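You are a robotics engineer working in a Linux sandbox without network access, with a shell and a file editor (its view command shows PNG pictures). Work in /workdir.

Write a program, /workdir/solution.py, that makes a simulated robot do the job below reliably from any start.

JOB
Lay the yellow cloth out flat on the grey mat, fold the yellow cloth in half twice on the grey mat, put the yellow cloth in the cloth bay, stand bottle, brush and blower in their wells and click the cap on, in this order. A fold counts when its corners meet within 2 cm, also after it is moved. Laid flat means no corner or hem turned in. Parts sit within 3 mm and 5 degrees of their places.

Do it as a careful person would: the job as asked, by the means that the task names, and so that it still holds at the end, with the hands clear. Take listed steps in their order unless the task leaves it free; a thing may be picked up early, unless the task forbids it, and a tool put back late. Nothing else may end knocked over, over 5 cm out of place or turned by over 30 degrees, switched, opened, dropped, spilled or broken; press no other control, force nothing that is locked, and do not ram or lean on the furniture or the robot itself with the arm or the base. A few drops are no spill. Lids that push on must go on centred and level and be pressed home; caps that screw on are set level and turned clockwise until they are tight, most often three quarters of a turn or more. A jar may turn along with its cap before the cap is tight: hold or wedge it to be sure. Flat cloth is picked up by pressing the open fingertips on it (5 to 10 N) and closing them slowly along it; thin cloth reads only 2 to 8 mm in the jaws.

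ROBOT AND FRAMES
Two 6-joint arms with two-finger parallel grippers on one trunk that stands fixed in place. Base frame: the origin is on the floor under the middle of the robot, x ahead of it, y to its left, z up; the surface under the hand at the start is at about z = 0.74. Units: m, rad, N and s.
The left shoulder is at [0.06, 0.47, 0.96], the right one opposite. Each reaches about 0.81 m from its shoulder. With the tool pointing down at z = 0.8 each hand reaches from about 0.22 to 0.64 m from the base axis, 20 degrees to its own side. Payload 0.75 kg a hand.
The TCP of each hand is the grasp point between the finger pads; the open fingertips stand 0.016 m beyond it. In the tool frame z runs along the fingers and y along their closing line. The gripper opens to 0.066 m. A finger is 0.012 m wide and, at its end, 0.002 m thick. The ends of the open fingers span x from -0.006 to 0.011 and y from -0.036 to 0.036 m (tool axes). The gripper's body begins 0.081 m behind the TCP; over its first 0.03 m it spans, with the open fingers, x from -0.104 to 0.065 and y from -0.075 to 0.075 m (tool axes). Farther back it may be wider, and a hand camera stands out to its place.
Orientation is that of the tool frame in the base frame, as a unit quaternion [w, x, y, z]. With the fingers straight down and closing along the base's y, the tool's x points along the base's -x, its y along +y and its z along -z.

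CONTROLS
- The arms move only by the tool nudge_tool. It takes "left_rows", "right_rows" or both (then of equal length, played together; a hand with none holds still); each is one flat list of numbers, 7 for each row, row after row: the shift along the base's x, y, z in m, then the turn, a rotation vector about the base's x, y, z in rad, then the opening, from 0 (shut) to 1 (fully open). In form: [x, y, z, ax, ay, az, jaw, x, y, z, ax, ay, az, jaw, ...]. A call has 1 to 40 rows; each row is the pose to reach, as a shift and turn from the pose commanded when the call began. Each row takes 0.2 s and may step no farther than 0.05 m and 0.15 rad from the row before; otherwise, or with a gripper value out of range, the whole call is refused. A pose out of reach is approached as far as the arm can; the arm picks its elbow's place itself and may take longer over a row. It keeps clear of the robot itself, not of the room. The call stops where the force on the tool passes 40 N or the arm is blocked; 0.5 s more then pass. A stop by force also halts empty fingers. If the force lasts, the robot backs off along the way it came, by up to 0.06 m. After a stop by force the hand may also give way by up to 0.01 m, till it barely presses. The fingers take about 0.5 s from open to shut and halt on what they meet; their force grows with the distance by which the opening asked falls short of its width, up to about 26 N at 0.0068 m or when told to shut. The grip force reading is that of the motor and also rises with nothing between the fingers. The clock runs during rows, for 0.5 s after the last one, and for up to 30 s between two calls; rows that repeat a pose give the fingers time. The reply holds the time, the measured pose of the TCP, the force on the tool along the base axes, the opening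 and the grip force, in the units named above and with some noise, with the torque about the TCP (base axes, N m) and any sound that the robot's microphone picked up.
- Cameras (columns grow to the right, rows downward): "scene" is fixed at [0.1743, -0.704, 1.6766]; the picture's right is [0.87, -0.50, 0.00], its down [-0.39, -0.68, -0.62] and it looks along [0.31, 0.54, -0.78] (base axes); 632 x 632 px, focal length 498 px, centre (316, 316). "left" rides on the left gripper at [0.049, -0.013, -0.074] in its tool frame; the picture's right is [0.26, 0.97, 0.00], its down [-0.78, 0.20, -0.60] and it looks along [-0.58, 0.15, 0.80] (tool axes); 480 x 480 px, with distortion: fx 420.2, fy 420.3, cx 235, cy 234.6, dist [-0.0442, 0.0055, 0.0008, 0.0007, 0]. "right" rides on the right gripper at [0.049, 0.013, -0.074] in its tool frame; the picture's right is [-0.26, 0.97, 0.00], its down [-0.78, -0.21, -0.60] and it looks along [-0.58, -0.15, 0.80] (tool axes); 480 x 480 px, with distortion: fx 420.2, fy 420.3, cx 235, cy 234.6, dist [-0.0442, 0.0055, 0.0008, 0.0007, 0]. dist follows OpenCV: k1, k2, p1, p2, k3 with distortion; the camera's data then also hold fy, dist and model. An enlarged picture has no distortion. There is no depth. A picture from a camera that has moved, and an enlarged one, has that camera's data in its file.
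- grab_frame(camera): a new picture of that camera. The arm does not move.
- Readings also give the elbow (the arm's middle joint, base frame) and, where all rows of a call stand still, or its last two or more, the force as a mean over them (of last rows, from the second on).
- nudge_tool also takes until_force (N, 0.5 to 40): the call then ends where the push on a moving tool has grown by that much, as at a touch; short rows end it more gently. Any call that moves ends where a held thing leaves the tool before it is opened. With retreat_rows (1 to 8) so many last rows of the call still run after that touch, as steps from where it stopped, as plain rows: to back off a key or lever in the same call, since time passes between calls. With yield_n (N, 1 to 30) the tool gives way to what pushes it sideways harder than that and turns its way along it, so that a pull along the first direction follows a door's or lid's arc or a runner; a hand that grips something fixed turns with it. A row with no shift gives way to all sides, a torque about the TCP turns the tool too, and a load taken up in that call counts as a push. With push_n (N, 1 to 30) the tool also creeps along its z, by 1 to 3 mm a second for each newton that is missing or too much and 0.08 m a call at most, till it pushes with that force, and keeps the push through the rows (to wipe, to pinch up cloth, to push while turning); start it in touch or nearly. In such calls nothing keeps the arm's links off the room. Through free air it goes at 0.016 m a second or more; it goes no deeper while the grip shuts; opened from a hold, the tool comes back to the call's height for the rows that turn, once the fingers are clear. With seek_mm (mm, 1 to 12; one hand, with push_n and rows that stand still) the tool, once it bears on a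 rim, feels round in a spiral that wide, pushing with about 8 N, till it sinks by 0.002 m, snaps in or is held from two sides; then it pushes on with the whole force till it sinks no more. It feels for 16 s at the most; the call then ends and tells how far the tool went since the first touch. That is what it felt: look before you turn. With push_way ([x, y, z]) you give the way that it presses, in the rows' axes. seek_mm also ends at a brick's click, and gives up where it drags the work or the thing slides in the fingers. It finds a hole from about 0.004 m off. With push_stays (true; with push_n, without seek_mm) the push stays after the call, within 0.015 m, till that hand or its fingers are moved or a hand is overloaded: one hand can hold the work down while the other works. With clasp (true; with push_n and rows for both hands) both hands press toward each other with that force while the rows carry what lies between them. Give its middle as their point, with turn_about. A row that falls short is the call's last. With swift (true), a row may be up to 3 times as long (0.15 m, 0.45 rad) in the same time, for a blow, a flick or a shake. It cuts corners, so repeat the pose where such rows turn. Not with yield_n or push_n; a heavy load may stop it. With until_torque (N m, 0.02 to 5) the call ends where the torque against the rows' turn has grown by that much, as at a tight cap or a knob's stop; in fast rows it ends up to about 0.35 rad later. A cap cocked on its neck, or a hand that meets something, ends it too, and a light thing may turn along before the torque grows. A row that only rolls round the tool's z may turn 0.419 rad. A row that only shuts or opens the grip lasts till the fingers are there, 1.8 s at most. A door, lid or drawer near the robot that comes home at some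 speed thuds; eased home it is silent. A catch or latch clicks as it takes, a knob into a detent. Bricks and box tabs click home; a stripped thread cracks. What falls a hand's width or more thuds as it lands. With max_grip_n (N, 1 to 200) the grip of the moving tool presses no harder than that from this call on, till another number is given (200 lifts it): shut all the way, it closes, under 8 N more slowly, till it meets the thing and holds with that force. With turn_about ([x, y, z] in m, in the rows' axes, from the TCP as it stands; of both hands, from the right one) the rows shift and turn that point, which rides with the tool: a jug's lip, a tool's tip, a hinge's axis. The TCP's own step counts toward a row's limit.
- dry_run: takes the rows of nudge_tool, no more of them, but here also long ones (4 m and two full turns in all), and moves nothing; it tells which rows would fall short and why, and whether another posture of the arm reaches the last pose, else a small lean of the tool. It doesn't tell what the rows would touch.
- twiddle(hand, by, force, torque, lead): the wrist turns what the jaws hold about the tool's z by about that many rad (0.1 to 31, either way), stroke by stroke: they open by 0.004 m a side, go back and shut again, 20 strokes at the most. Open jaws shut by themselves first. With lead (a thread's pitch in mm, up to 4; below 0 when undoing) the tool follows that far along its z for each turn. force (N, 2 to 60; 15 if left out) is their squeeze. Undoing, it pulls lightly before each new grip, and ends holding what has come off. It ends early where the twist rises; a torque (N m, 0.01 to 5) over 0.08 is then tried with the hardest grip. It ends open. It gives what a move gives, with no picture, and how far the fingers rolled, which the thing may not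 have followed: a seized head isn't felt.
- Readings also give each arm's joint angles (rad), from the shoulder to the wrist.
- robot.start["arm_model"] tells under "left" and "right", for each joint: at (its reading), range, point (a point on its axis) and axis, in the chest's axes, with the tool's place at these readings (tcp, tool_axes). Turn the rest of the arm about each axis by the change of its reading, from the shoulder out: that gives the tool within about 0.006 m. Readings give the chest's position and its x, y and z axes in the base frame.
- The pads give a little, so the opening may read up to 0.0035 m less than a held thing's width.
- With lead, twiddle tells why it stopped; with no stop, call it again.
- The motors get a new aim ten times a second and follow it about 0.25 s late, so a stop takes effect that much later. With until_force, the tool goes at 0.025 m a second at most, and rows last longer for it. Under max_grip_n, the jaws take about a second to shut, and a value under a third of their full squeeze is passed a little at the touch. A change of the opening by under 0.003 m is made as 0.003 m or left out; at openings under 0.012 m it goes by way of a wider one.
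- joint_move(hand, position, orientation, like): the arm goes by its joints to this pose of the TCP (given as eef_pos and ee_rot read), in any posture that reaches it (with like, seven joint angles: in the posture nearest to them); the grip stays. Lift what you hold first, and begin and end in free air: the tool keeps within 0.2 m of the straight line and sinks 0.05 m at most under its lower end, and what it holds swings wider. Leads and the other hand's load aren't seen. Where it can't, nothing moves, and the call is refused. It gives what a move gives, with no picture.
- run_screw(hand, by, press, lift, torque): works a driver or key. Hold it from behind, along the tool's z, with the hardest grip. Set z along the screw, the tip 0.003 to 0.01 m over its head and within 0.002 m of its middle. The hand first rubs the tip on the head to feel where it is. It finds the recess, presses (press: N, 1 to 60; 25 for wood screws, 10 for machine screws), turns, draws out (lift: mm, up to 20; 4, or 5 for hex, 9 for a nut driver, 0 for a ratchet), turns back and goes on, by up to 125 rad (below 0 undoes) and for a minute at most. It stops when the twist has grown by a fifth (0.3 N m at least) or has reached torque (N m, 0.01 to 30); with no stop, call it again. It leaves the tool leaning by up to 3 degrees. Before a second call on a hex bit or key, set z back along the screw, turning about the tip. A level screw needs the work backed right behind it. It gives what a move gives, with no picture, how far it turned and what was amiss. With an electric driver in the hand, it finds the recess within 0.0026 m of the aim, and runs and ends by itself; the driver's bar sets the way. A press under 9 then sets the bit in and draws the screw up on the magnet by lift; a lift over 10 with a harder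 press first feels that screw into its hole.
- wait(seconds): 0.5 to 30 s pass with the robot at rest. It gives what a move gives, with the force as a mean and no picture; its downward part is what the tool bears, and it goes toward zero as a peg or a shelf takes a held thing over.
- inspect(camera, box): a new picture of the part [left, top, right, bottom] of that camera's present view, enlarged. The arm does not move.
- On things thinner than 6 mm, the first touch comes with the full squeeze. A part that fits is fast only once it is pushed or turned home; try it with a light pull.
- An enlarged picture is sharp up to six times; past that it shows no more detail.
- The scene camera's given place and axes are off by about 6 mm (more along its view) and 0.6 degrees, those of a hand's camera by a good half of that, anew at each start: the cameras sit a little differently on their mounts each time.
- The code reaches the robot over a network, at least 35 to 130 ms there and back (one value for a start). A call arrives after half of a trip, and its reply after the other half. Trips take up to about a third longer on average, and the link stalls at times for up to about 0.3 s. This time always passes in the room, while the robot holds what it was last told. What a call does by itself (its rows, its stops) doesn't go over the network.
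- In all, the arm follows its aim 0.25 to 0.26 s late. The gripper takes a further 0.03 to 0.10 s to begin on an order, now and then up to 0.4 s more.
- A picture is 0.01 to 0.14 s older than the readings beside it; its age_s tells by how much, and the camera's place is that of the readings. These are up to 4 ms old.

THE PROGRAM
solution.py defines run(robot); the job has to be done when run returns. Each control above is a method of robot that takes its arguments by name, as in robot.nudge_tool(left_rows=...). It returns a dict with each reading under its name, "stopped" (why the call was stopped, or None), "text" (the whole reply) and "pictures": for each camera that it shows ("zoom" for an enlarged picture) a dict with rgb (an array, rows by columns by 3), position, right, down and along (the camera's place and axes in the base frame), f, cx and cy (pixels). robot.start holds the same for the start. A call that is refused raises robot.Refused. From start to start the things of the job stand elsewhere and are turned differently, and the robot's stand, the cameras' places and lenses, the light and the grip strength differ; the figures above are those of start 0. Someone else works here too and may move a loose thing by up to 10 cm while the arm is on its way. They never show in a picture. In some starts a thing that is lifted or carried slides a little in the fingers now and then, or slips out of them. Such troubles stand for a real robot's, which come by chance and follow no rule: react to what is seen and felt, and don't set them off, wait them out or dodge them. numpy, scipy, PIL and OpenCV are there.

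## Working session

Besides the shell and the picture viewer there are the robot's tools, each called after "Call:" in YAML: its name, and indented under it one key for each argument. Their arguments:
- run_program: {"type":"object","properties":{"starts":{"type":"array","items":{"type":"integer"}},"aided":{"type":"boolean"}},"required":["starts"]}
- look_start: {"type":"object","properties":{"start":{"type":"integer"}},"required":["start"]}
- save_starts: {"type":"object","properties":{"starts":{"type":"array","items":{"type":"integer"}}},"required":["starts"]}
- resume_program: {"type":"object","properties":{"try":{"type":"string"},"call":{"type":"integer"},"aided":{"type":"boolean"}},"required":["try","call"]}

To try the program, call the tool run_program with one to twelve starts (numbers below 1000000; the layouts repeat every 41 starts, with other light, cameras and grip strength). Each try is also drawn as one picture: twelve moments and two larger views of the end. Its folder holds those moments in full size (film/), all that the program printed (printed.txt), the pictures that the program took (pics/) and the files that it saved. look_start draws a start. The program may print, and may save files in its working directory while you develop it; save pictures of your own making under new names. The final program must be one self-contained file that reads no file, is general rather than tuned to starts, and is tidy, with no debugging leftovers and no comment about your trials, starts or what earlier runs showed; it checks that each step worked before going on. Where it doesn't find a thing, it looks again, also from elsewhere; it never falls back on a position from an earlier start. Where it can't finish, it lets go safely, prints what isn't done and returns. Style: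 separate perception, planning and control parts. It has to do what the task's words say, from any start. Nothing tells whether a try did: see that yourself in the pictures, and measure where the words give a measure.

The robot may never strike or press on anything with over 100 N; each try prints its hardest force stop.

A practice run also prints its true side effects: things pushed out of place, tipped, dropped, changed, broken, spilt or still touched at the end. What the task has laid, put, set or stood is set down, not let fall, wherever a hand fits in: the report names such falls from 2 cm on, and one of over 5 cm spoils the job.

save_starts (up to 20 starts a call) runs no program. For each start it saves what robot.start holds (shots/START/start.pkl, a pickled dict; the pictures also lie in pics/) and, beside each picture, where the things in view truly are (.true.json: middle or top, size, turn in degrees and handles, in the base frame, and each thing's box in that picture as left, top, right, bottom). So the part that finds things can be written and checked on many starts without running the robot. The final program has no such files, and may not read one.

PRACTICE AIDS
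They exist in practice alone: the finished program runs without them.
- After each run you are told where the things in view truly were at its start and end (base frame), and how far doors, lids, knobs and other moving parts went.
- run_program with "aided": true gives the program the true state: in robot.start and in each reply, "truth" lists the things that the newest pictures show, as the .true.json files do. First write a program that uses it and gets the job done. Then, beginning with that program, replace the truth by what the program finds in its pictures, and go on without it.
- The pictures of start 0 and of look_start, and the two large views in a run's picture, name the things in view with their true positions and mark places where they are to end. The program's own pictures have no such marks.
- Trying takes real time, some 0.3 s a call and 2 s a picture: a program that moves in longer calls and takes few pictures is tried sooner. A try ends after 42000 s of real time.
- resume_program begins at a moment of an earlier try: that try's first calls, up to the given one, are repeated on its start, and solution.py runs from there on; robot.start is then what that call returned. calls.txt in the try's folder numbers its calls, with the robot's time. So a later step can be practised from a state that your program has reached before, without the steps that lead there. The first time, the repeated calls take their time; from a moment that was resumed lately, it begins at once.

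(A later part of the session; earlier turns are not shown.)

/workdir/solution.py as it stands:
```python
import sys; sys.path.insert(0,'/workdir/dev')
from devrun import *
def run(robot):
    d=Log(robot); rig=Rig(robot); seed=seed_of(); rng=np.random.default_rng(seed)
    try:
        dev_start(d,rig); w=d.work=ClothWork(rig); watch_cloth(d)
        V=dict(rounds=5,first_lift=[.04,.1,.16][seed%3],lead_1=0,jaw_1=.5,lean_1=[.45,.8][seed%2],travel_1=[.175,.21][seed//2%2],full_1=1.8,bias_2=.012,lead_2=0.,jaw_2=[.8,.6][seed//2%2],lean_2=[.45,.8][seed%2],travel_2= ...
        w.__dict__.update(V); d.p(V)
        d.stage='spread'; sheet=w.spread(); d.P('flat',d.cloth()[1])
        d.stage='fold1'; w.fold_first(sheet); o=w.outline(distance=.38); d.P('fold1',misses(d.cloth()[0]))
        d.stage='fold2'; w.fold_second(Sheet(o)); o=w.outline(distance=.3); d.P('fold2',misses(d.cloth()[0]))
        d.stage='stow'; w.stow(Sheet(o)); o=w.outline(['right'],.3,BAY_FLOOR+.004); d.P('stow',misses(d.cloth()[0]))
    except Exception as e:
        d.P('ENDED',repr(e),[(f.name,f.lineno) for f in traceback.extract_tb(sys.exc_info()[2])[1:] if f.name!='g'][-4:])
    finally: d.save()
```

```bash
cd /workdir; cat dev/devrun.py dev/mock.py dev/lib.py dev/sheet.py; sed -n 1,60p dev/exp.py
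```

```text
"""logging harness around src"""
import sys,time,traceback; sys.path.insert(0,'/workdir/dev')
from exp import *
import lib
class Log:
    def __init__(s,robot):
        s.robot=robot; s.truth={}; s.L=[]; s.t0=time.time(); s.f=open('log.txt','w'); s.g=open('trace.txt','w'); s.clock=0; s.n=0; s.stage='start'; s.rig=None; s.events=[]
        s.note(robot.start)
        for n in ('nudge_tool','wait','grab_frame','inspect'):
            def wrapf(f):
                def g(**k):
                    r=f(**k); s.n+=1; s.note(r); s.trace(k,r); return r
                return g
            setattr(robot,n,wrapf(getattr(robot,n)))
        look=Rig.look
        def look2(rig,cam,box=None):
            v=look(rig,cam,box); s.L.append(dict(v=v,stage=s.stage,n=s.n,clock=s.clock,truth=dict(s.truth))); return v
        Rig.look=look2
    def note(s,r):
        s.clock=r.get('clock',s.clock)
        for t in r.get('truth') or []: s.truth[t['name']]=t
        if r.get('stopped'): s.p('STOP',r['stopped'])
    def trace(s,k,r):
        if 'left_wrist_force' in r: print(s.n,'%.1f'%s.clock,{a:(len(b)//7 if a.endswith('rows') else b) for a,b in k.items()},*[(h[0],r3(r[h+'_eef_pos']),[round(x) for x in r[h+'_wrist_force']],r[h+'_opening']) for h in HANDS],r.get('stopped') or '',file=s.g,flush=True)
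    def p(s,*a): print('[%d %.0f]'%(s.n,s.clock),' '.join(map(str,a)).replace('np.float64','').replace('np.True_','True').replace('np.False_','False'),file=s.f,flush=True)
    def P(s,*a): s.p(*a); print('[%.0f]'%s.clock,*a)
    def mine(s,p): return s.rig.calibration.case(np.array(p)-np.r_[s.bay,0])
    def cloth(s):
        t=s.truth['yellow cloth']; return s.mine(t['own_corners']),t['lies_open']
    def wrap(s,cls,name,after=None,before=None):
        f=getattr(cls,name)
        def g(self,*a,**k):
            if before: before(self,*a,**k)
            try: r=f(self,*a,**k)
            except Exception as e: s.p(name,'raised',repr(e)); raise
            if after: after(self,r,*a,**k)
            return r
        setattr(cls,name,g)
    def zoom(s,c,r=.3):
        v=s.scene; px=v.project(c); h=min(r*v.focal[0]/norm(c-v.pose.p),315); px=np.clip(px,h,631-h)
        return s.rig.look('scene',[px[0]-h,px[1]-h,px[0]+h,px[1]+h])
    def save(s):
        out=[]
        for e in s.L:
            d=e['v'].__dict__.copy(); d['pose']=(d['pose'].p,d['pose'].r); d['read']=(d['read'].p,d['read'].r); d['rgb']=cv2.imencode('.png',d['rgb'])[1].tobytes()
            out.append({**{k:v for k,v in e.items() if k!='v'},'view':d})
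        cal=s.rig.calibration; lf=s.rig.room.leaflet
        pickle.dump(dict(L=out,cal=(cal.rough,cal.errors,cal.covariance),bay=getattr(s,'bay',None),events=s.events,leaflet=(lf.p,lf.r)),open('dev.pkl','wb'))
        print('real',round(time.time()-s.t0))
def load_dev(run):
    D=pickle.load(open(f'/workdir/runs/{run}/dev.pkl','rb'))
    cal=Calibration(D['cal'][0][:3],D['cal'][0][3:]); cal.adopt(D['cal'][1]); cal.covariance=D['cal'][2]; D['cal']=cal
    for e in D['L']:
        v=View.__new__(View); v.__dict__.update(e['view']); v.pose=Pose(*v.pose); v.read=Pose(*v.read); v.rgb=cv2.imdecode(np.frombuffer(v.rgb,np.uint8),1); e['v']=v
    D['mine']=lambda p: cal.case(np.array(p)-np.r_[D['bay'],0])
    return D
def dev_start(d,rig):
    robot=d.robot; d.rig=rig
    V={c:rig.view(c,p) for c,p in robot.start['pictures'].items()}
    cal=rig.calibration=Calibration(*find_fixtures(list(V.values()),{h:rig.arm(h) for h in HANDS})); rig.room=Room(cal)
    cal.add(V['scene']); d.scene=V['scene']; d.bay=np.array(d.truth['cloth bay']['top'][:2])
    for h in HANDS: cal.add_fingers(V[h]); cal.add(V[h])
    views=list(V.values())
    for R,L in [((-.05,0,0,-.5,0,.42),(0,.12,0,-.3,0,.42)),((-.1,.15,.5,-.1,.3,.36),(.0,.1,.5,.2,-.5,.33)),((0,0,-.7,0,-.3,.3),(-.05,.1,-.5,.1,.6,.3)),((0,.3,.3,.2,-.6,.3),(0,.2,-.2,-.2,-.3,.4))]:
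        g={'right':plan_view(rig.room,'right',cal.case([R[0],R[1],TABLE]),R[5],None,*R[2:5])}
        g['left']=plan_view(rig.room,'left',cal.mat([L[0],L[1],TABLE]),L[5],{**rig.joints,**g} if g['right'] is not None else None,*L[2:5])
        g={h:q for h,q in g.items() if q is not None}
        rig.travel(g,hold=1)
        for h in g: views.append(rig.look(h)); cal.add(views[-1])
    lf=find_leaflet(views,cal)
    if lf is not None: rig.room.leaflet,rig.room.leaflet_half=lf,LEAFLET_HALF+.02
    d.p('doubt',[round(cal.doubt(h,cal.mat([0,.1*-SIDE[h],.78]))*1000,1) for h in HANDS],'leaflet',None if lf is None else (r3(cal.mat.inv()(lf.p)),round(np.degrees(bearing(lf.r[:,0])))))
    true_parts(d)
def watch_cloth(d):
    def state(): C,o=d.cloth(); return r3(C),o
    def held(w): 
        C=d.cloth()[0]; return {h[0]:(int(norm(C-w.rig.tip(h)).argmin()),r3(norm(C-w.rig.tip(h)).min()),r3(w.rig.tip(h)),w.rig.opening[h]) for h in w.held}
    def after_outline(w,o,*a,**k):
        C,op=d.cloth(); d.events.append(dict(kind='outline',stage=d.stage,n=d.n,points=o.points,known=o.known,centre=o.centre,area=o.area,C=C,open=op,tips=[(t.index,t.point,t.out,t.angles) for t in o.tips]))
        d.p('outline area %.2f'%(o.area/CLOTH_SIDE**2),state(),[(round(t.score,2),int(norm(C-t.point).argmin()),r3(norm((C-t.point)[:,:2]).min())) for t in o.tips if t.score>.2])
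        if o.area>.2*CLOTH_SIDE**2 and (o.area>.85*CLOTH_SIDE**2 or d.stage!='spread'):
            sh=Sheet(o); d.p('   sheet',r3(sh.sides),'ragged',r3(sh.ragged),'blunt',r3(sh.blunt),'true sides',r3(norm(C-np.roll(C,-1,0))))
    d.wrap(ClothWork,'outline',after_outline)
    d.wrap(ClothWork,'pinch',lambda w,r,*a,**k:d.p('pinched',held(w),state()),lambda w,holds,jaws,*a:d.p('pinch',{h[0]:(r3(x.tip),round(x.facing,2),round(norm(x.lean),2),jaws[h]) for h,x in holds.items()},state()))
    d.wrap(ClothWork,'carry',lambda w,r,*a,**k:d.p('carried',held(w),state()))
    d.wrap(ClothWork,'stretch',lambda w,r,*a,**k:d.p('stretched',r3(r),held(w)))
    d.wrap(ClothWork,'release',lambda w,r,*a,**k:d.p('released',state()))
    def laid(w,r,*a,**k): d.p('variant',{a:round(float(b),3) for a,b in w.v.items()}); d.events.append(dict(kind='lay',n=d.n,v=dict(w.v)))
    d.wrap(ClothWork,'spread_once',laid)
    d.wrap(ClothWork,'draw_out',lambda w,r,*a,**k:(d.p('drawn',state()),d.events.append(dict(kind='draw',n=d.n))))
    def hang(rig,r,*a,**k):
        if d.work.held: d.p('hang',held(d.work),state()); d.zoom(np.mean([rig.tip(h) for h in d.work.held],0)-.1*UP,.27)
    d.wrap(Rig,'wait',hang)
def misses(C):
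    D=norm(C[:,None]-C[None]); return r3(D[np.triu_indices(4,1)])

def dev_resume(d,rig,run):
    """take the calibration of an earlier try"""
    d.rig=rig
    if isinstance(run,int): cal=load_cal(run); d.bay=cal.bay; pic=pickle.load(open(f'/workdir/dev/cal_{run}.pkl','rb'))[4]; lf=None
    else: D=load_dev(run); cal=D['cal']; d.bay=D['bay']; lf=Pose(*D['leaflet']); pic=pickle.load(open(f'/workdir/shots/{int(run.split("start")[1])}/start.pkl','rb'))['pictures']['scene']
    rig.calibration=cal; rig.room=Room(cal); d.scene=rig.view('scene',pic)
    for h in HANDS:
        if d.robot.start[h+'_grasp_force']>5: rig.jaw[h]=0.
    if lf is not None: rig.room.leaflet,rig.room.leaflet_half=lf,LEAFLET_HALF+.02
    rig.look('scene'); true_parts(d)
"""kinematic stand-in for the robot: python mock.py START [file]"""
import sys,os,copy,runpy; sys.path.insert(0,'/workdir/dev')
from lib import *
class Mock:
    class Refused(Exception): pass
    def __init__(s,seed):
        s.start=pickle.load(open(f'/workdir/shots/{seed}/start.pkl','rb')); V,s.T=shot(seed)
        s.start['truth']=list(s.T.values()); s.r={k:v for k,v in s.start.items() if k!='pictures'}
        s.q=rd_joints(s.start); s.held={}; s.t=0; s.n=0
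        for h in HANDS: s.r[h+'_opening']=.066
    def reply(s,pics=None):
        r=dict(s.r); r['clock']=s.t; r['stopped']=None; r['pictures']=pics or {}; r['truth']=copy.deepcopy(list(s.T.values())); s.n+=1
        for h in HANDS:
            q=s.q[h]*[SIDE[h],1,1,SIDE[h],1,SIDE[h]]; r[h+'_joint angles']=list(np.insert(q,2,0))
        return r
    def nudge_tool(s,**k):
        n=0
        for h in HANDS:
            if h+'_rows' not in k: continue
            rows=np.array(k[h+'_rows']).reshape(-1,7); assert 1<=len(rows)<=40; assert n in (0,len(rows)); n=len(rows)
            P0=forward(h,s.q[h]); last=P0
            for row in rows:
                P=Pose(P0.p+row[:3],rot_exp(row[3:6])@P0.r); g=last.gap(P); assert g[0]<=.0505 and g[1]<=.151,('row too long',g); last=P
                q=inverse(h,P,s.q[h])
                if q is not None: s.q[h]=q
                else: print('mock: out of reach',h,P.p)
            C=s.T['yellow cloth']['own_corners']; tip=forward(h,s.q[h])(TIP)
            if rows[-1,6]<.02 and h not in s.held: s.held[h]=int(norm(np.array(C)-tip).argmin())
            if rows[-1,6]>.1: s.held.pop(h,None)
            if h in s.held: C[s.held[h]]=list(tip)
            s.r[h+'_opening']=max(.066*rows[-1,6],.003)
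        s.t+=n*.2+.5
        return s.reply()
    def wait(s,seconds): s.t+=seconds; return s.reply()
    def grab_frame(s,camera):
        p=dict(s.start['pictures'][camera]); 
        if camera!='scene':
            P=forward(camera,s.q[camera])@CAMERA_MOUNT[camera]; p.update(position=P.p,right=P.r[:,0],down=P.r[:,1],along=P.r[:,2],rgb=p['rgb']*0+90)
            v=View(camera,p,s.q,None)
            if getattr(s,"rig",None): v.pose=s.rig.calibration.camera_pose(v)
            img=np.ascontiguousarray(p['rgb']); C=np.array(s.poly if getattr(s,'poly',None) is not None else s.T['yellow cloth']['own_corners']); C=at_height(C,TABLE); C=C[np.argsort([bearing(c-C.mean(0)) for c in C])]
            pts=np.vstack([np.linspace(a,b,12) for a,b in zip(C,np.roll(C,-1,0))]); fill(img,v.project(pts),(200,170,30)); p['rgb']=img
        return s.reply({camera:p})
    def inspect(s,camera,box): return Mock.grab_frame(s,camera)
if __name__=='__main__':
    import traceback
    for seed in sys.argv[1].split(','):
        d=f'/tmp/mock_start{seed}'; os.makedirs(d,exist_ok=True); os.chdir(d); m=Mock(int(seed)); os.environ['MOCK']='1'
        print('== start',seed)
        try: runpy.run_path(sys.argv[2] if len(sys.argv)>2 else '/workdir/solution.py')['run'](m)
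        except Exception: print([(f.filename.split("/")[-1],f.lineno) for f in traceback.extract_tb(sys.exc_info()[2])[1:]],repr(sys.exc_info()[1]))
        print('sim',round(m.t),'calls',m.n)
import os,glob,pickle,sys,json
os.environ.setdefault('OMP_NUM_THREADS','1'); os.environ.setdefault('OPENBLAS_NUM_THREADS','1')
for _f in sorted(glob.glob('/workdir/src/*.py')): exec(compile(open(_f).read(),_f,'exec'))
np.set_printoptions(precision=4,suppress=True,linewidth=170)
from montage import montage
def rd_joints(r):
    return {h:np.array(r[h+'_joint angles'])[[0,1,3,4,5,6]]*[SIDE[h],1,1,SIDE[h],1,SIDE[h]] for h in HANDS}
def mkview(cam,pic,r): return View(cam,pic,rd_joints(r),{h:r[h+'_opening'] for h in HANDS})
def shot(i):
    s=pickle.load(open(f'/workdir/shots/{i}/start.pkl','rb')); T={}
    for c in ['scene','left','right']:
        for x in json.load(open(f'/workdir/shots/{i}/pics/000_{c}.true.json'))['things']: T[x['name']]=x
    return {c:mkview(c,s['pictures'][c],s) for c in s['pictures']},T
SHOTS=list(range(46))+[82,83,1000,2001]
def load_log(run):
    L=pickle.load(open(f'/workdir/runs/{run}/log.pkl','rb'))
    for e in L:
        v=View.__new__(View); v.__dict__.update(e['view']); v.pose=Pose(*v.pose); v.read=Pose(*v.read); e['v']=v
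    return L
def load_cal(seed):
    rough,err,cov,bay,pic,_=pickle.load(open(f'/workdir/dev/cal_{seed}.pkl','rb')); cal=Calibration(rough[:3],rough[3:]); cal.adopt(err); cal.covariance=cov; cal.bay=bay; return cal
"""python sheet.py RUN out [filter]: top views at each outline event, and hang pictures"""
import sys; sys.path.insert(0,'/workdir/dev')
from devrun import *
def topimg(views,cal,c,half=.24,cell=.0012):
    n=int(2*half/cell); g=ground_grid(c[:2]-half,(n,n),cell,TABLE+.002)[::-1,::-1]
    img=np.zeros((n,n,3),np.uint8); done=np.zeros((n,n),bool)
    for v in sorted(views,key=lambda v:norm(v.pose.p[:2]-c[:2])):
        px=v.project(g); ok=v.shows(g,2)&(sample(robot_mask(v,cal.arm).astype(np.float32),px)<.01)&~done
        img[ok]=sample(v.rgb,px,0)[ok]; done|=ok
    to=lambda p:(int((c[1]+half-p[1])/cell),int((c[0]+half-p[0])/cell))
    return img,to
def tiles(run,hang=True):
    D=load_dev(run); cal=D['cal']; out=[]; ev={e['n']:e for e in D['events'] if e['kind']=='outline'}; L=D['L']
    for i,e in enumerate(L):
        if e['v'].camera=='scene':
            if hang: out.append((e['v'].rgb,f"{e['n']} scene"))
        elif e['n'] in ev:
            E=ev[e['n']]; vs=[e['v']]; j=i-1
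            while j>=0 and L[j]['v'].camera!='scene' and np.allclose(L[j]['truth']['yellow cloth']['own_corners'],e['truth']['yellow cloth']['own_corners'],atol=.002) and len(vs)<5: vs.append(L[j]['v']); j-=1
            img,to=topimg(vs,cal,E['centre'])
            for k,c in enumerate(E['C']): cv2.circle(img,to(c),5,(255,0,0),1); cv2.putText(img,str(k),tuple(np.add(to(c),6)),0,.45,(255,0,0),1)
            for t in E['tips']:
                T=Tip(*t)
                if T.score>.2: cv2.line(img,to(T.point),to(T.point+.03*T.score*T.out),(0,255,0),1)
            out.append((img,f"{e['n']} {E['stage']} {E['open']}"))
    return out
if __name__=='__main__':
    T=sum([tiles(r,'nohang' not in sys.argv) for r in sys.argv[1].split(',')],[])
    montage([t[0] for t in T],sys.argv[2],int(sys.argv[3]) if len(sys.argv)>3 else 4,400,[t[1] for t in T])
"""helpers for experiments"""
import sys,time; sys.path.insert(0,'/workdir/dev')
from lib import *
from PIL import Image
class Dev:
    def __init__(s,robot,state=None):
        s.robot=robot; s.rig=Rig(robot); s.log=[]; s.t0=time.time(); s.f=open('log.txt','w'); s.truth={}
        s.note(robot.start); s.robot_start=robot.start
        for n in ('nudge_tool','wait','grab_frame','inspect'):
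            def wrapf(f):
                def g(**k):
                    r=f(**k); s.note(r); return r
                return g
            try: setattr(robot,n,wrapf(getattr(robot,n)))
            except Exception as e: print('cannot wrap',e)
    def note(s,r):
        for t in r.get('truth') or []: s.truth[t['name']]=t
        if r.get('stopped'): s.p('STOP',r['stopped'])
    def p(s,*a):
        print('[%.0f]'%s.rig.reply.get('clock',0),*a)
    def mine(s,p):
        c=s.rig.calibration; return c.case(np.array(p)-np.r_[s.bay,0])
    def cloth(s):
        t=s.truth['yellow cloth']; return s.mine(t['own_corners']),t['lies_open']
    def look(s,cam,tag='',box=None,cal=False):
        v=s.rig.look(cam,box)
        if cal: s.rig.calibration.add(v)
        s.log.append(dict(tag=tag,view=v.__dict__.copy(),truth=dict(s.truth))); s.log[-1]['view']['pose']=(v.pose.p,v.pose.r); s.log[-1]['view']['read']=(v.read.p,v.read.r)
        return v
    def zoom(s,tag,c=None,r=.33):
        v=s.scene; c=np.array([.45,.03,.85]) if c is None else c
        px=v.project(c); h=r*v.focal[0]/norm(c-v.pose.p); h=min(h,315); px=np.clip(px,h,631-h)
        return s.look('scene',tag,[px[0]-h,px[1]-h,px[0]+h,px[1]+h])
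    def save(s,cols=4,size=400):
        pickle.dump(s.log,open('log.pkl','wb'))
        L=[e for e in s.log if e['tag']]
        if L: montage([e['view']['rgb'] for e in L],'m.png',cols,size,[e['tag'] for e in L])
        print('real',round(time.time()-s.t0))
    def start(s,seed):
        """calibrate, or take the calibration of an earlier run of this start when resuming"""
        rig=s.rig; robot=s.robot; fn=f'/workdir/dev/cal_{seed}.pkl' if not os.environ.get('MOCK') else '/tmp/cal.pkl'
        if 'scene' in robot.start.get('pictures',{}) and robot.start.get('clock',1)==0:
            V={c:rig.view(c,p) for c,p in robot.start['pictures'].items()}
            cal=rig.calibration=Calibration(*find_fixtures(list(V.values()),{h:rig.arm(h) for h in HANDS})); rig.room=Room(cal)
            cal.add(V['scene']); s.scene=V['scene']; s.bay=np.array(s.truth['cloth bay']['top'][:2])
            for h in HANDS: cal.add_fingers(V[h]); cal.add(V[h])
            for R,L in [((-.05,0,0,-.5,0,.42),(0,.12,0,-.3,0,.42)),((-.1,.15,.5,-.1,.3,.36),(.0,.1,.5,.2,-.5,.33)),((0,0,-.7,0,-.3,.3),(-.05,.1,-.5,.1,.6,.3))]:
                g={'right':s.vp('right',cal.case([R[0],R[1],TABLE]),*R[2:]),'left':s.vp('left',cal.mat([L[0],L[1],TABLE]),*L[2:])}
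                g={h:q for h,q in g.items() if q is not None}
                rig.travel(g,hold=1)
                for h in g: s.look(h,'',cal=True)
            s.p('doubt',[round(cal.doubt(h,cal.mat([0,.1*-SIDE[h],.78]))*1000,1) for h in HANDS])
            pickle.dump((cal.rough,cal.errors,cal.covariance,s.bay,robot.start['pictures']['scene'],robot.start['pictures']['scene']['position']),open(fn,'wb'))
        else:
            rough,err,cov,s.bay,pic,_=pickle.load(open(fn,'rb'))
            cal=rig.calibration=Calibration(rough[:3],rough[3:]); cal.adopt(err); cal.covariance=cov; rig.room=Room(cal); s.scene=rig.view('scene',pic)
            for h in HANDS:
                if robot.start[h+'_grasp_force']>5: rig.jaw[h]=0.
    def vp(s,hand,target,swing,tilt,roll,dist):
        rig=s.rig
```

```bash
cd /workdir; cat src/c_calib.py
```

```text
# ======================================================================================================
# Perception: pictures and calibration
# ======================================================================================================
# Colours as (log R/G, log B/G, log G); only differences between them are used, so light and cast drop out.
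COLOURS = {"table": (-0.24, 0.19, 0.0), "mat": (-0.055, 0.025, -0.33), "board": (-0.43, -0.17, -0.2),
           "board side": (-0.05, -0.2, -0.6), "case": (-0.2, 0.35, -0.75), "block": (-0.045, 0.045, 0.0),
           "block side": (-0.045, 0.045, -0.45), "well": (-0.07, 0.08, -0.95)}
COLOUR_SPREAD = np.array([0.09, 0.09, 0.42])


def sample(image, pixels, outside=9.0):
    pixels = np.asarray(pixels, np.float32)
    flat = pixels.reshape(-1, 2)
    width = 4096
    padded = np.zeros((-(-max(len(flat), 1) // width) * width, 2), np.float32)
    padded[:len(flat)] = flat
    values = cv2.remap(image, padded.reshape(-1, width, 2), None, cv2.INTER_LINEAR,
                       borderMode=cv2.BORDER_CONSTANT, borderValue=(outside,) * 4)
    return values.reshape((-1,) + image.shape[2:])[:len(flat)].reshape(pixels.shape[:-1] + image.shape[2:])


def fill(image, polygon, value):
    cv2.fillPoly(image, [np.round(np.clip(polygon, -3000, 3000) * 16).astype(np.int32)], value, shift=4)


class View:
    """A picture with its camera. `pose` is the camera's true pose as far as it is known."""

    def __init__(self, camera, picture, joints, opening):
        self.camera, self.rgb, self.joints, self.opening = camera, picture["rgb"], joints, opening
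        axes = np.column_stack([picture["right"], picture["down"], picture["along"]])
        self.read = Pose(picture["position"], Rotation.from_matrix(axes).as_matrix())
        self.pose = self.read
        self.focal = np.array([picture["f"], picture.get("fy", picture["f"])], float)
        self.centre = np.array([picture["cx"], picture["cy"]], float)
        self.dist = np.array(picture.get("dist", np.zeros(5)), float)
        self.size = np.array(self.rgb.shape[1::-1])

    def colours(self, blur=0.7):
        logs = np.log(cv2.GaussianBlur(self.rgb.astype(np.float32), (0, 0), blur) + 4)
        return np.dstack([logs[..., 0] - logs[..., 1], logs[..., 2] - logs[..., 1], logs[..., 1]])

    def project(self, points, pose=None):
        pose = pose or self.pose
        local = (np.asarray(points) - pose.p) @ pose.r
        xy = np.clip(local[..., :2] / np.maximum(local[..., 2:], 1e-3), -2, 2)
        x, y, k = xy[..., 0], xy[..., 1], self.dist
        r2 = x * x + y * y
        gain = 1 + r2 * (k[0] + r2 * (k[1] + r2 * k[4]))
        return self.centre + self.focal * np.stack([x * gain + 2 * k[2] * x * y + k[3] * (r2 + 2 * x * x),
                                                    y * gain + k[2] * (r2 + 2 * y * y) + 2 * k[3] * x * y], -1)

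    def rays(self, pixels):
        pixels = np.asarray(pixels, float)
        matrix = np.array([[self.focal[0], 0, self.centre[0]], [0, self.focal[1], self.centre[1]], [0, 0, 1]])
        xy = cv2.undistortPoints(pixels.reshape(-1, 1, 2), matrix, self.dist).reshape(pixels.shape)
        return unit(at_height(xy, 1.0) @ self.pose.r.T)

    def on_plane(self, pixels, z):
        rays = self.rays(pixels)
        return self.pose.p + rays * ((z - self.pose.p[2]) / np.minimum(rays[..., 2], -1e-3))[..., None]

    def shows(self, points, margin=0):
        pixels = self.project(points)
        ahead = (np.asarray(points) - self.pose.p) @ self.pose.r[:, 2] > 0.03
        return ahead & np.all((pixels >= margin) & (pixels <= self.size - 1 - margin), -1)

    def edge_normals(self, points, tangents, pose=None):
        pixels = self.project(points, pose)
        along = unit(self.project(points + 1e-3 * unit(tangents), pose) - pixels)
        return pixels, np.column_stack([-along[:, 1], along[:, 0]])

    def sharpen(self, pixels, normals):
        """Move edge pixels along their normals to the middle of the colour step."""
        steps = np.arange(-2.5, 2.6, 0.25)
        image = cv2.GaussianBlur(self.rgb.astype(np.float32), (0, 0), 0.6)
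        lines = sample(image, pixels[:, None] + steps[:, None] * normals[:, None])
        change = lines[:, -3:].mean(1) - lines[:, :3].mean(1)
        slope = np.maximum(((lines[:, 2:] - lines[:, :-2]) * change[:, None]).sum(-1), 0) ** 2 + 1e-6
        return pixels + normals * np.clip(slope @ steps[1:-1] / slope.sum(1), -1, 1)[:, None]


def rectangle(box, z):
    x0, x1, y0, y1 = box
    return np.array([[x0, y0, z], [x1, y0, z], [x1, y1, z], [x0, y1, z]])


def circle(x, y, radius, z, n=24):
    angles = np.linspace(0, 2 * np.pi, n, endpoint=False)
    return np.column_stack([x + radius * np.cos(angles), y + radius * np.sin(angles), np.full(n, z)])


def outline_points(polygon, step):
    """Points along a closed polygon, and its direction at each."""
    points, tangents = [], []
    for a, b in zip(polygon, np.roll(polygon, -1, 0)):
        n = max(1, int(norm(b - a) / step))
        points.append(a + (np.arange(n)[:, None] + 0.5) / n * (b - a))
        tangents.append(np.tile(b - a, (n, 1)))
    return np.vstack(points), np.vstack(tangents)


def fixture_faces(name, eye):
    """The faces of the mat or of the case on its board that are seen from `eye`, back to front."""
    if name == "mat":
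        return [(rectangle((-MAT_HALF, MAT_HALF) * 2, TABLE + 0.0005), "mat")]
    faces = []
    for box, foot, top, colour, side in ((BOARD_BOX, TABLE, BOARD_TOP, "board", "board side"),
                                         (CASE_BOX, BOARD_TOP, CASE_TOP, "case", "case")):
        rim = rectangle(box, top)
        for a, b in zip(rim, np.roll(rim, -1, 0)):
            if np.cross(b - a, UP) @ (eye - a) > 0:
                faces.append((np.array([a, b, at_height(b, foot), at_height(a, foot)]), side))
        faces.append((rim, colour))
    block = rectangle(BLOCK_BOX, CASE_TOP)
    if eye[0] < BLOCK_BOX[0]:
        faces.append((np.vstack([block[[0, 3]], at_height(block[[3, 0]], BAY_FLOOR)]), "block side"))
    faces.append((block, "block"))
    return faces + [(circle(*well, CASE_TOP), "well") for well in WELLS.values()]


def fixture_edges(view, pose, fixtures, gap):
    """The fixtures' edges as a camera at `pose` should see them: points, directions, colour steps, weights, owners."""
    border = 120
    faces = [(frame(polygon), colour, owner) for owner, (name, frame) in enumerate(fixtures.items())
             for polygon, colour in fixture_faces(name, frame.inv()(pose.p))]
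    labels = np.zeros(view.size[::-1] + 2 * border, np.uint8)
    for index, (polygon, _, _) in enumerate(faces):
        bent = np.vstack([np.linspace(a, b, 6) for a, b in zip(polygon, np.roll(polygon, -1, 0))])
        fill(labels, view.project(bent, pose) + border, index + 1)
    colours = np.array([COLOURS["table"]] + [COLOURS[colour] for _, colour, _ in faces])
    found = []
    for index, (polygon, colour, owner) in enumerate(faces):
        if colour in ("case", "block side"):
            continue
        points, tangents = outline_points(polygon, 0.006 if colour in ("block", "well") else 0.01)
        pixels, normals = view.edge_normals(points, tangents, pose)
        keep = ((points - pose.p) @ pose.r[:, 2] > 0.05) & np.all((pixels > -110) & (pixels < view.size + 110), 1)
        sides = [labels[tuple(np.round(pixels[keep] + border + s * gap * normals[keep]).astype(int).T[::-1])]
                 for s in (1, -1)]
        step = colours[sides[0]] - colours[sides[1]]
        seen = (np.maximum(*sides) == index + 1) & np.any(step != 0, 1)
        weight = 0.3 if colour.startswith("board") else 1.0
        found.append((points[keep][seen], tangents[keep][seen], step[seen], np.full(seen.sum(), weight),
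                      np.full(seen.sum(), owner)))
    return [np.concatenate(column) for column in zip(*found)]


def step_match(seen, expected):
    return np.exp(-0.5 * (((seen - expected) / COLOUR_SPREAD) ** 2).sum(-1))


def find_steps(colours, pixels, normals, expected, reach):
    """Search along the normals for the expected colour steps. Gives the pixels, and which were found."""
    offsets = np.arange(-reach - 3, reach + 3.1, 0.5)
    lines = sample(colours, pixels[:, None] + offsets[:, None] * normals[:, None])
    expected = expected[:, None]
    weights = expected / COLOUR_SPREAD ** 2
    slope = ((lines[:, 6:-2] - lines[:, 2:-6]) * weights).sum(-1) / (weights * expected).sum(-1)
    fitting = np.where(step_match(lines[:, 8:] - lines[:, :-8], expected) > 0.1, slope, 0)
    rows, best = np.arange(len(pixels)), fitting[:, 2:-2].argmax(1) + 2
    before, peak, after = slope[rows, best - 2], slope[rows, best], slope[rows, best + 2]
    found = (fitting[rows, best] > 0.3) & (peak >= before) & (peak >= after)
    shift = offsets[4:-4][best] + np.clip((before - after) / (2 * (before - 2 * peak + after) - 1e-9), -1, 1)
    return pixels + shift[:, None] * normals, found


def aim_roughly(view, pose, fixtures, reach, rolls):
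    """Turn the camera's pose so that the fixtures' edges fall near those in the picture."""
    colours = view.colours(1.5)
    points, tangents, expected = (column[::2] for column in fixture_edges(view, pose, fixtures, 4)[:3])
    grid = np.arange(-reach, reach + 1, 4)
    shifts = np.stack(np.meshgrid(grid, grid), -1).reshape(-1, 1, 2)
    best_score, best = 0.0, pose
    for roll in rolls:
        rolled = Pose(pose.p, pose.r @ rot_z(roll))
        pixels, normals = view.edge_normals(points, tangents, rolled)
        seen = sample(colours, pixels + shifts + 4 * normals) - sample(colours, pixels + shifts - 4 * normals)
        scores = np.maximum(0, step_match(seen, expected) - 1.5 * step_match(0, expected)).sum(1)
        if scores.max() > best_score:
            du, dv = shifts[scores.argmax(), 0] / view.focal
            best_score, best = scores.max(), Pose(pose.p, rolled.r @ rot_exp([dv, -du, 0]))
    return best


def nudged(pose, by):
    return Pose(pose.p + by[:3], pose.r @ rot_exp(by[3:6]))


def numeric_jacobian(function, size, step=1e-5):
    value = function(np.zeros(size))
    return value, np.column_stack([(function(step * e) - value) / step for e in np.eye(size)])


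class Calibration:
    """Both arms' errors, the scene camera's error and the places of mat and case, fitted to all pictures."""
    SLOTS = {"left": slice(0, 18), "right": slice(18, 36), "scene": slice(36, 42)}
    FIXTURES = slice(42, 48)
    PRIOR = np.concatenate([ArmModel.PRIOR, ArmModel.PRIOR, [0.007] * 3, [0.008] * 3, [0.03, 0.03, 0.1] * 2])
    UNSTEADINESS = np.array([3e-4] * 3 + [7e-4] * 3)  # of a single picture's pose, beyond the model

    def __init__(self, mat, case):
        """mat and case: rough (x, y, yaw)."""
        self.rough = np.concatenate([mat, case])
        self.sightings, self.finger_sightings = [], []
        self.covariance = np.diag(self.PRIOR ** 2)
        self.adopt(np.zeros(48))

    def adopt(self, errors):
        self.errors = errors
        self.arm = {hand: ArmModel(hand, errors[self.SLOTS[hand]]) for hand in HANDS}
        self.fixtures = self.frames(errors[self.FIXTURES])
        self.mat, self.case = self.fixtures["mat"], self.fixtures["case"]

    def frames(self, errors):
        places = (self.rough + errors).reshape(2, 3)
        return {name: Pose([x, y, 0], rot_z(yaw)) for name, (x, y, yaw) in zip(("mat", "case"), places)}

    def camera_pose(self, view):
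        if view.camera == "scene":
            return nudged(view.read, self.errors[self.SLOTS["scene"]])
        arm = self.arm[view.camera]
        return arm.true_tool(view.joints[view.camera], view.read @ CAMERA_MOUNT[view.camera].inv()) @ arm.mount

    def pose_jacobian(self, view, pose):
        """How the camera's pose and the fixtures' places follow from the errors."""
        jacobian = np.zeros((12, 48))
        jacobian[6:, self.FIXTURES] = np.eye(6)
        own = jacobian[:6, self.SLOTS[view.camera]]
        if view.camera == "scene":
            own[:] = np.eye(6)
            return jacobian
        arm = self.arm[view.camera]
        axes, points, tool = arm_frames(view.camera, view.joints[view.camera] + arm.zeros)
        axes, points = np.vstack([np.eye(3), axes]), np.vstack([points[[0, 0, 0]], points])
        own[:3, :3], own[:3, 12:15], own[3:, 15:18] = np.eye(3), tool.r, np.eye(3)
        own[:3, 3:12], own[3:, 3:12] = np.cross(axes, pose.p - points).T, (axes @ pose.r).T
        return jacobian

    def edge_residuals(self, view, pose, places, edges):
        """Pixel residuals of found edges, and their Jacobian for the camera's pose and the fixtures' places."""
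        local, owners, pixels, normals, weights = edges

        def residuals(by):
            mat, case = self.frames(places + by[6:]).values()
            points = np.where(owners[:, None] == 0, mat(local), case(local))
            return weights * ((view.project(points, nudged(pose, by)) - pixels) * normals).sum(1)
        return numeric_jacobian(residuals, 12)

    def register(self, view):
        """Fit the fixtures to a picture. Gives the fitted pose and places with their information, or None."""
        start = self.camera_pose(view)
        jacobian = self.pose_jacobian(view, start)
        spread = jacobian @ self.covariance @ jacobian.T + np.diag(np.r_[3 * self.UNSTEADINESS, [1e-4] * 6] ** 2)
        relative = np.sqrt(np.diag(spread))
        pose, places, colours = start, self.errors[self.FIXTURES].copy(), view.colours()
        rough = relative[3:6].max() > 0.007
        if rough:
            rolls = np.radians([-6, -4, -2, 0, 2, 4, 6] if relative[5] > 0.015 else [0])
            pose = aim_roughly(view, pose, self.fixtures, 72 if relative[3:6].max() > 0.015 else 32, rolls)
        stiffness = np.linalg.inv(spread)
        for reach in (14, 10, 6, 3, 2) if rough else (8, 4, 2):
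            fixtures = self.frames(places)
            points, tangents, expected, weights, owners = fixture_edges(view, pose, fixtures, 2.5)
            pixels, normals = view.edge_normals(points, tangents, pose)
            pixels, found = find_steps(colours, pixels, normals, expected, reach)
            if found.sum() < 30:
                return None
            if reach <= 3:
                pixels = view.sharpen(pixels, normals)
            local = np.where(owners[:, None] == 0, fixtures["mat"].inv()(points), fixtures["case"].inv()(points))
            edges = [column[found] for column in (local, owners, pixels, normals, weights)]
            scale = max(0.5, reach / 5)
            for _ in range(3):
                residuals, slopes = self.edge_residuals(view, pose, places, edges)
                trust = 1 / (scale ** 2 + residuals ** 2)
                information = slopes.T @ (trust[:, None] * slopes)
                drift = np.r_[pose.p - start.p, rot_log(start.r.T @ pose.r), places - self.errors[self.FIXTURES]]
                step = -np.linalg.solve(information + stiffness, slopes.T @ (trust * residuals) + stiffness @ drift)
                pose, places = nudged(pose, step), places + step[6:]
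        if np.median(np.abs(residuals)) > 0.4 or drift @ stiffness @ drift > 60:
            return None
        slack = np.diag(np.r_[self.UNSTEADINESS, [0] * 6] ** 2)
        return pose, places, np.linalg.solve(np.eye(12) + information @ slack, information)

    def add(self, view):
        """Learn from a picture of the fixtures, and give it its best pose."""
        fit = self.register(view)
        if fit is not None:
            self.sightings.append((view, *fit))
            self.solve()
        view.pose = self.camera_pose(view)
        return fit is not None

    def add_fingers(self, view):
        """Learn where a hand's camera sits from the outline of its open fingers."""
        points, tangents = [], []
        for side in (1, -1):
            for a, b, n in ((0, 1, 24), (1, 2, 8), (3, 4, 20)):
                points.append(np.linspace(FINGER[a], FINGER[b], n + 4)[2:-2] * [1, side, 1])
                tangents.append(np.tile((FINGER[a] - FINGER[b]) * [1, side, 1] * side, (n, 1)))
        points, tangents = np.vstack(points), np.vstack(tangents)
        grey = cv2.GaussianBlur(view.rgb.astype(np.float32).mean(2), (0, 0), 0.8)
        prior, mount = ArmModel.PRIOR[12:], CAMERA_MOUNT[view.camera]
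        errors = self.errors[self.SLOTS[view.camera]][12:].copy()
        for reach in (34, 24, 12, 6, 3):
            pixels, normals = view.edge_normals(points, tangents, nudged(mount, errors))
            offsets = np.arange(-reach - 2, reach + 2.1, 0.5)
            lines = sample(grey, pixels[:, None] + offsets[:, None] * normals[:, None], np.nan)
            rise = np.nan_to_num(lines[:, 4:] - lines[:, :-4])
            best = (rise / (np.nan_to_num(lines[:, :-4], nan=255) + 10) ** 2).argmax(1)
            found = rise[np.arange(len(best)), best] > 8
            pixels = pixels + normals * offsets[2:-2][best][:, None]
            for _ in range(2):
                pixels = view.sharpen(pixels, normals)
            scale = max(0.5, reach / 6)
            for _ in range(4):
                residuals, slopes = numeric_jacobian(
                    lambda by: ((view.project(points, nudged(mount, errors + by)) - pixels) * normals).sum(1), 6)
                trust = found / (scale ** 2 + residuals ** 2) / 8
                information = slopes.T @ (trust[:, None] * slopes)
                errors -= np.linalg.solve(information + np.diag(prior ** -2.0),
                                          slopes.T @ (trust * residuals) + errors / prior ** 2)
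        if (found & (np.abs(residuals) < 0.7)).sum() >= 50:
            self.finger_sightings.append((view.camera, errors, information))
            self.solve()

    def solve(self):
        for _ in range(3):
            normal, gradient = np.diag(self.PRIOR ** -2.0), self.errors / self.PRIOR ** 2
            for view, fitted, places, information in self.sightings:
                pose = self.camera_pose(view)
                jacobian = self.pose_jacobian(view, pose)
                miss = np.r_[pose.p - fitted.p, rot_log(fitted.r.T @ pose.r), self.errors[self.FIXTURES] - places]
                trust = 1.0 if view is self.sightings[-1][0] else 1 / (1 + miss @ information @ miss / 30)
                normal = normal + trust * jacobian.T @ information @ jacobian
                gradient = gradient + trust * jacobian.T @ information @ miss
            for hand, errors, information in self.finger_sightings:
                slot = slice(self.SLOTS[hand].start + 12, self.SLOTS[hand].stop)
                normal[slot, slot] += information
                gradient[slot] += information @ (self.errors[slot] - errors)
            self.covariance = np.linalg.inv(normal)
            self.adopt(self.errors - self.covariance @ gradient)
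        for view, *_ in self.sightings:
            view.pose = self.camera_pose(view)

    def doubt(self, hand, point):
        """The standard error of the hand's place near a point, relative to the case."""
        q = self.arm[hand].joints(Pose(point, tool_turn(bearing(point - SHOULDER[hand]), 0.3)))
        if q is None:
            return np.inf
        axes, points, _ = arm_frames(hand, q)
        axes, points = np.vstack([np.eye(3), axes]), np.vstack([points[[0, 0, 0]], points])
        jacobian = np.zeros((3, 48))
        jacobian[:, self.SLOTS[hand]][:, :12] = np.hstack([np.eye(3), np.cross(axes, point - points).T])
        jacobian[:, 45:48] = -np.column_stack([np.eye(3)[:, :2], np.cross(UP, point - self.case.p)])
        return np.sqrt(np.trace(jacobian @ self.covariance @ jacobian.T))


def robot_mask(view, arms):
    """Pixels that the robot itself may cover."""
    mask = np.zeros(view.size[::-1], np.uint8)
    for hand in HANDS:
        if hand == view.camera:
            tool = view.pose @ arms[hand].mount.inv()
            inward = np.array([0, (JAW_SPAN - view.opening[hand]) / 2 + 0.001, 0])
            hull = np.vstack([FINGER + [0, 0, 0.002], [[0.035, 0.036, -0.05], [0.035, 0.08, -0.06],
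                                                       [-0.03, 0.037, -0.06], [-0.03, 0.08, -0.06]]]) - inward
            for side in (1, -1):
                points = hull * [1, side, 1]
                pairs = np.linspace(points[:, None], points[None], 8).reshape(-1, 3)
                pairs = tool(pairs)[(tool(pairs) - view.pose.p) @ view.pose.r[:, 2] > 0.01]
                fill(mask, cv2.convexHull(view.project(pairs).astype(np.float32))[:, 0], 1)
            mask = cv2.dilate(mask, np.ones((5, 5), np.uint8))
            continue
        for centre, radius in zip(*robot_balls(arms[hand], view.joints[hand])):
            depth = (centre - view.pose.p) @ view.pose.r[:, 2]
            if depth > 0.05:
                pixel = tuple(int(v) for v in np.clip(view.project(centre), -5000, 5000))
                cv2.circle(mask, pixel, int(1.1 * radius * view.focal[0] / depth) + 2, 1, -1)
    return mask > 0


# Balls (x, y, z, radius) that cover a gripper, in its tool frame.
GRIPPER_BALLS = np.array(
    [[0.004, y, 0.006, 0.011] for y in (-0.034, -0.017, 0, 0.017, 0.034)]
    + [[0.002, y, -0.015, 0.016] for y in (-0.038, 0, 0.038)] + [[0, y, -0.045, 0.024] for y in (-0.044, 0, 0.044)]
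    + [[0, y, -0.088, 0.032] for y in (-0.05, 0, 0.05)] + [[0.047, y, -0.09, 0.02] for y in (-0.013, 0.013)]
    + [[-0.045, 0, -0.11, 0.028], [-0.078, -0.012, -0.108, 0.028], [-0.078, 0.012, -0.108, 0.028],
       [0, 0, -0.13, 0.042], [0, 0, -0.165, 0.04]])
FINGER_BALLS = 11  # so many of them, the first, cover the fingers


def robot_balls(arm, q):
    """Centres and radii of balls that cover an arm; the gripper's come first."""
    _, points, tool = arm_frames(arm.hand, q + arm.zeros)
    shoulder, elbow, wrist = points[0], points[2], points[3]
    centres = np.vstack([tool(GRIPPER_BALLS[:, :3]), np.linspace(wrist, elbow, 8), np.linspace(elbow, shoulder, 8),
                         shoulder - np.outer([0.06, 0.12], UP)])
    return arm.base(centres), np.r_[GRIPPER_BALLS[:, 3], [0.045] * 8, [0.05] * 8, 0.08, 0.11]


def table_colour(colours):
    """The commonest bluish colour among samples from the table's plane."""
    bluish = colours[(colours[:, 1] - colours[:, 0] > 0.15) & (colours[:, 1] > -0.05) & (colours[:, 2] < 8)]
    bluish = bluish[::max(1, len(bluish) // 1500)]
    if len(bluish) < 20:
        return None
    bluish = bluish[bluish[:, 2] > np.percentile(bluish[:, 2], 90) - 0.55]
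    near = norm(bluish[:, None, :2] - bluish[None, :, :2]) < 0.05
    return np.median(bluish[near[near.sum(1).argmax()]], 0)


def find_fixtures(views, arms):
    """Rough (x, y, yaw) of the mat and the case from pictures, by matching top views; None if either is not seen."""
    cell, corner, shape = 0.01, np.array([-0.1, -1.1]), (120, 190)
    ground = at_height(corner + cell * np.stack(np.indices(shape), -1), BOARD_TOP)
    names = ("table", "mat", "board", "case")
    votes = np.zeros(shape + (len(names),), np.float32)
    seen = np.zeros(shape, np.float32)
    for view in views:
        pixels = view.project(ground)
        clear = view.shows(ground) & (sample(robot_mask(view, arms).astype(np.float32), pixels) < 0.5)
        clear &= ground[..., 0] > PLATFORM_FRONT
        colours = sample(view.colours(1.2), pixels)
        table = table_colour(colours[clear])
        if table is None:
            continue
        for k, name in enumerate(names):
            miss = (colours - table - np.subtract(COLOURS[name], COLOURS["table"])) / [0.08, 0.08, 0.35]
            votes[..., k] += clear * np.exp(-0.5 * (miss ** 2).sum(-1))
        seen += clear
    votes /= np.maximum(seen, 1)[..., None]
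    local = at_height(cell * (np.stack(np.indices((59, 59)), -1) - 29), 0.0)
    places = []
    for name, yaws in (("mat", np.arange(-45, 45, 3)), ("case", np.arange(-180, 180, 4))):
        best = (0.0, None)
        for yaw in np.radians(yaws):
            x, y = (local @ rot_z(yaw))[..., :2].transpose(2, 0, 1)

            def inside(box, grow=0.0):
                return (x > box[0] - grow) & (x < box[1] + grow) & (y > box[2] - grow) & (y < box[3] + grow)
            pattern = np.zeros(local.shape[:2] + (len(names),), np.float32)
            if name == "mat":
                box = (-MAT_HALF, MAT_HALF) * 2
                pattern[inside(box, 0.03)], pattern[inside(box)] = (1, -1, 0, 0), (-1, 1, -1, -1)
            else:
                pattern[inside(BOARD_BOX, 0.02)], pattern[inside(BOARD_BOX)] = (0.3, 0, -1, 0), (-1, -1, 2, -1)
                pattern[inside(CASE_BOX)], pattern[inside(BLOCK_BOX)] = (-0.5, -0.5, -2, 2), (-0.5, 1, -1, -1)
            scores = cv2.matchTemplate(votes, pattern, cv2.TM_CCORR) / np.maximum(pattern, 0).sum()
            if scores.max() > best[0]:
                index = np.array(np.unravel_index(scores.argmax(), scores.shape))
                best = (scores.max(), np.r_[corner + cell * (index + 29), yaw])
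        if best[0] < 0.1:
            return None
        places.append(best[1])
    return places
```

```bash
cd /workdir/dev; sed -i 's/^import sys,os,copy,runpy;/import sys,os,runpy; from copy import deepcopy;/; s/copy\.deepcopy(/deepcopy(/' mock.py; (timeout 550 python mock.py 2,3,7 /tmp/smoke.py > /tmp/sm1.txt 2>&1 &) ; timeout 550 python mock.py 13,16,37 /tmp/smoke.py > /tmp/sm2.txt 2>&1; sleep 5; cat /tmp/sm1.txt /tmp/sm2.txt
```

```text
== start 13
spread the cloth does not lie flat
    f1 {'l': ((0.08), [0.0, 0.0], (0.0)), 'r': ((0.88), [0.76, 0.44], (0.0))}
    f1 {'l': ((0.43), [-0.0, -0.43], (0.0)), 'r': ((0.88), [0.14, 0.53], (0.0))}
    f2 {'l': ((0.68), [0.42, -0.54], (1.6)), 'r': ((0.31), [0.14, 0.28], (-1.6))}
    f2 {'l': ((0.62), [0.41, -0.23], (1.6)), 'r': ((0.49), [0.45, 0.2], (-1.6))}
[('smoke.py', 20), ('n_cloth.py', 324), ('n_cloth.py', 306), ('n_cloth.py', 113), ('smoke.py', 17), ('devrun.py', 34), ('n_cloth.py', 98), ('m_control.py', 120)] Failed('a pose is out of reach')
sim 168 calls 118
== start 16
spreading: a pose is out of reach
spread the cloth does not lie flat
[('smoke.py', 13), ('devrun.py', 34), ('devrun.py', 34), ('n_cloth.py', 248), ('devrun.py', 34), ('devrun.py', 34), ('n_cloth.py', 123), ('n_cloth.py', 126), ('m_control.py', 120)] Failed('a pose is out of reach')
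sim 101 calls 70
== start 37
spread the cloth does not lie flat
    f1 {'l': ((0.07), [0.0, 0.0], (0.0)), 'r': ((0.72), [0.62, 0.36], (0.0))}
    f1 {'l': ((0.35), [0.0, -0.35], (0.0)), 'r': ((0.69), [0.0, 0.45], (0.0))}
    f2 {'l': ((0.61), [0.42, -0.44], (1.6)), 'r': ((0.3), [-0.0, 0.3], (-1.6))}
    f2 {'l': ((0.58), [0.45, -0.28], (1.6)), 'r': ((0.54), [0.45, 0.3], (-1.6))}
[('smoke.py', 20), ('n_cloth.py', 324), ('n_cloth.py', 306), ('n_cloth.py', 113), ('smoke.py', 17), ('devrun.py', 34), ('devrun.py', 34), ('devrun.py', 34), ('n_cloth.py', 98), ('m_control.py', 120)] Failed('a pose is out of reach')
sim 167 calls 119
```

```bash
sleep 20; cat /tmp/sm1.txt; cd /workdir/dev; cat /tmp/mock_start13/log.txt | tail -12 | cut -c1-400
```

```text
== start 2
spreading: the corner is no longer there
spread the cloth does not lie flat
    f1 {'l': ((0.12), [0.12, -0.0], (-0.0)), 'r': ((0.86), [0.71, 0.48], (-0.0))}
    f1 {'l': ((0.54), [0.44, -0.31], (0.0)), 'r': ((0.86), [0.14, 0.53], (-0.0))}
    f2 {'l': ((0.78), [0.35, -0.7], (-1.6)), 'r': ((0.6), [-0.0, 0.6], (1.6))}
    f2 {'l': ((0.72), [0.45, -0.5], (-1.6)), 'r': ((0.75), [0.45, 0.6], (1.6))}
[('smoke.py', 20), ('n_cloth.py', 324), ('n_cloth.py', 306), ('n_cloth.py', 113), ('smoke.py', 17), ('devrun.py', 34), ('n_cloth.py', 98), ('m_control.py', 120)] Failed('a pose is out of reach')
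sim 203 calls 143
== start 3
spread the cloth does not lie flat
    f1 {'l': ((0.12), [0.12, -0.0], (-0.0)), 'r': ((0.94), [0.78, 0.52], (0.0))}
    f1 {'l': ((0.54), [0.44, -0.31], (-0.0)), 'r': ((0.88), [0.24, 0.45], (0.0))}
    f2 {'l': ((0.68), [0.42, -0.54], (1.6)), 'r': ((0.31), [0.14, 0.28], (-1.6))}
    f2 {'l': ((0.75), [0.41, -0.23], (1.6)), 'r': ((0.49), [0.45, 0.2], (-1.6))}
[('smoke.py', 20), ('n_cloth.py', 324), ('n_cloth.py', 306), ('n_cloth.py', 113), ('smoke.py', 17), ('devrun.py', 34), ('devrun.py', 34), ('n_cloth.py', 98), ('m_control.py', 120)] Failed('a pose is out of reach')
sim 256 calls 179
== start 7
spread the cloth does not lie flat
    f1 {'l': ((0.12), [0.12, -0.0], (-0.0)), 'r': ((0.94), [0.78, 0.52], (0.0))}
    f1 {'l': ((0.54), [0.44, -0.31], (0.0)), 'r': ((0.88), [0.14, 0.53], (0.0))}
    f2 {'l': ((0.68), [0.42, -0.54], (1.6)), 'r': ((0.31), [0.14, 0.28], (-1.6))}
    f2 {'l': ((0.75), [0.41, -0.23], (1.6)), 'r': ((0.49), [0.45, 0.2], (-1.6))}
[('smoke.py', 20), ('n_cloth.py', 324), ('n_cloth.py', 306), ('n_cloth.py', 113), ('smoke.py', 17), ('devrun.py', 34), ('devrun.py', 34), ('devrun.py', 34), ('n_cloth.py', 98), ('m_control.py', 120)] Failed('a pose is out of reach')
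sim 215 calls 153
[122 168] pinched {'l': (0, 196, [411, 13, 723], 0.003), 'r': (2, 184, [413, -284, 742], 0.003)} ([[606, 5, 740], [606, -145, 740], [291, -145, 740], [579, -142, 942]], 0.23)
[122 168] carried {'l': (2, 261, [250, 39, 919], 0.003), 'r': (3, 188, [549, 43, 930], 0.003)} ([[606, 5, 740], [606, -145, 740], [291, -145, 740], [579, -142, 942]], 0.23)
[122 168] hang {'l': (3, 132, [579, -12, 920], 0.003), 'r': (3, 4, [580, -146, 944], 0.003)} ([[606, 5, 740], [606, -145, 740], [291, -145, 740], [579, -142, 942]], 0.23)
[123 168] carried {'l': (2, 50, [255, -142, 774], 0.003), 'r': (1, 57, [549, -138, 740], 0.003)} ([[606, 5, 740], [606, -145, 740], [291, -145, 740], [579, -142, 942]], 0.23)
[123 168] released ([[606, 5, 740], [606, -145, 740], [291, -145, 740], [579, -142, 942]], 0.23)
[123 168] outline area 0.48 ([[606, 5, 740], [606, -145, 740], [291, -145, 740], [579, -142, 942]], 0.23) [((1.0), 2, 49), ((1.0), 1, 24), ((1.0), 0, 50), ((1.0), 2, 159)]
[123 168]    sheet [314, 148, 314, 148] ragged 2 blunt [1, 2, 1, 0] true sides [150, 315, 352, 252]
[123 168] pinch {'l': ([399, -9, 740], (1.57), (0.2), 0.5), 'r': ([399, -131, 740], (-1.57), (0.3), 0.5)} ([[606, 5, 740], [606, -145, 740], [291, -145, 740], [579, -142, 942]], 0.23)
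[123 168] pinched {'l': (2, 177, [397, -4, 729], 0.003), 'r': (2, 104, [394, -136, 733], 0.003)} ([[606, 5, 740], [606, -145, 740], [291, -145, 740], [579, -142, 942]], 0.23)
[123 168] carried {'l': (3, 113, [534, -41, 926], 0.003), 'r': (3, 59, [532, -173, 924], 0.003)} ([[606, 5, 740], [606, -145, 740], [291, -145, 740], [579, -142, 942]], 0.23)
[123 168] hang {'l': (3, 132, [579, -12, 920], 0.003), 'r': (3, 4, [580, -146, 944], 0.003)} ([[606, 5, 740], [606, -145, 740], [291, -145, 740], [579, -142, 942]], 0.23)
[124 168] carry raised Failed('a pose is out of reach')
```

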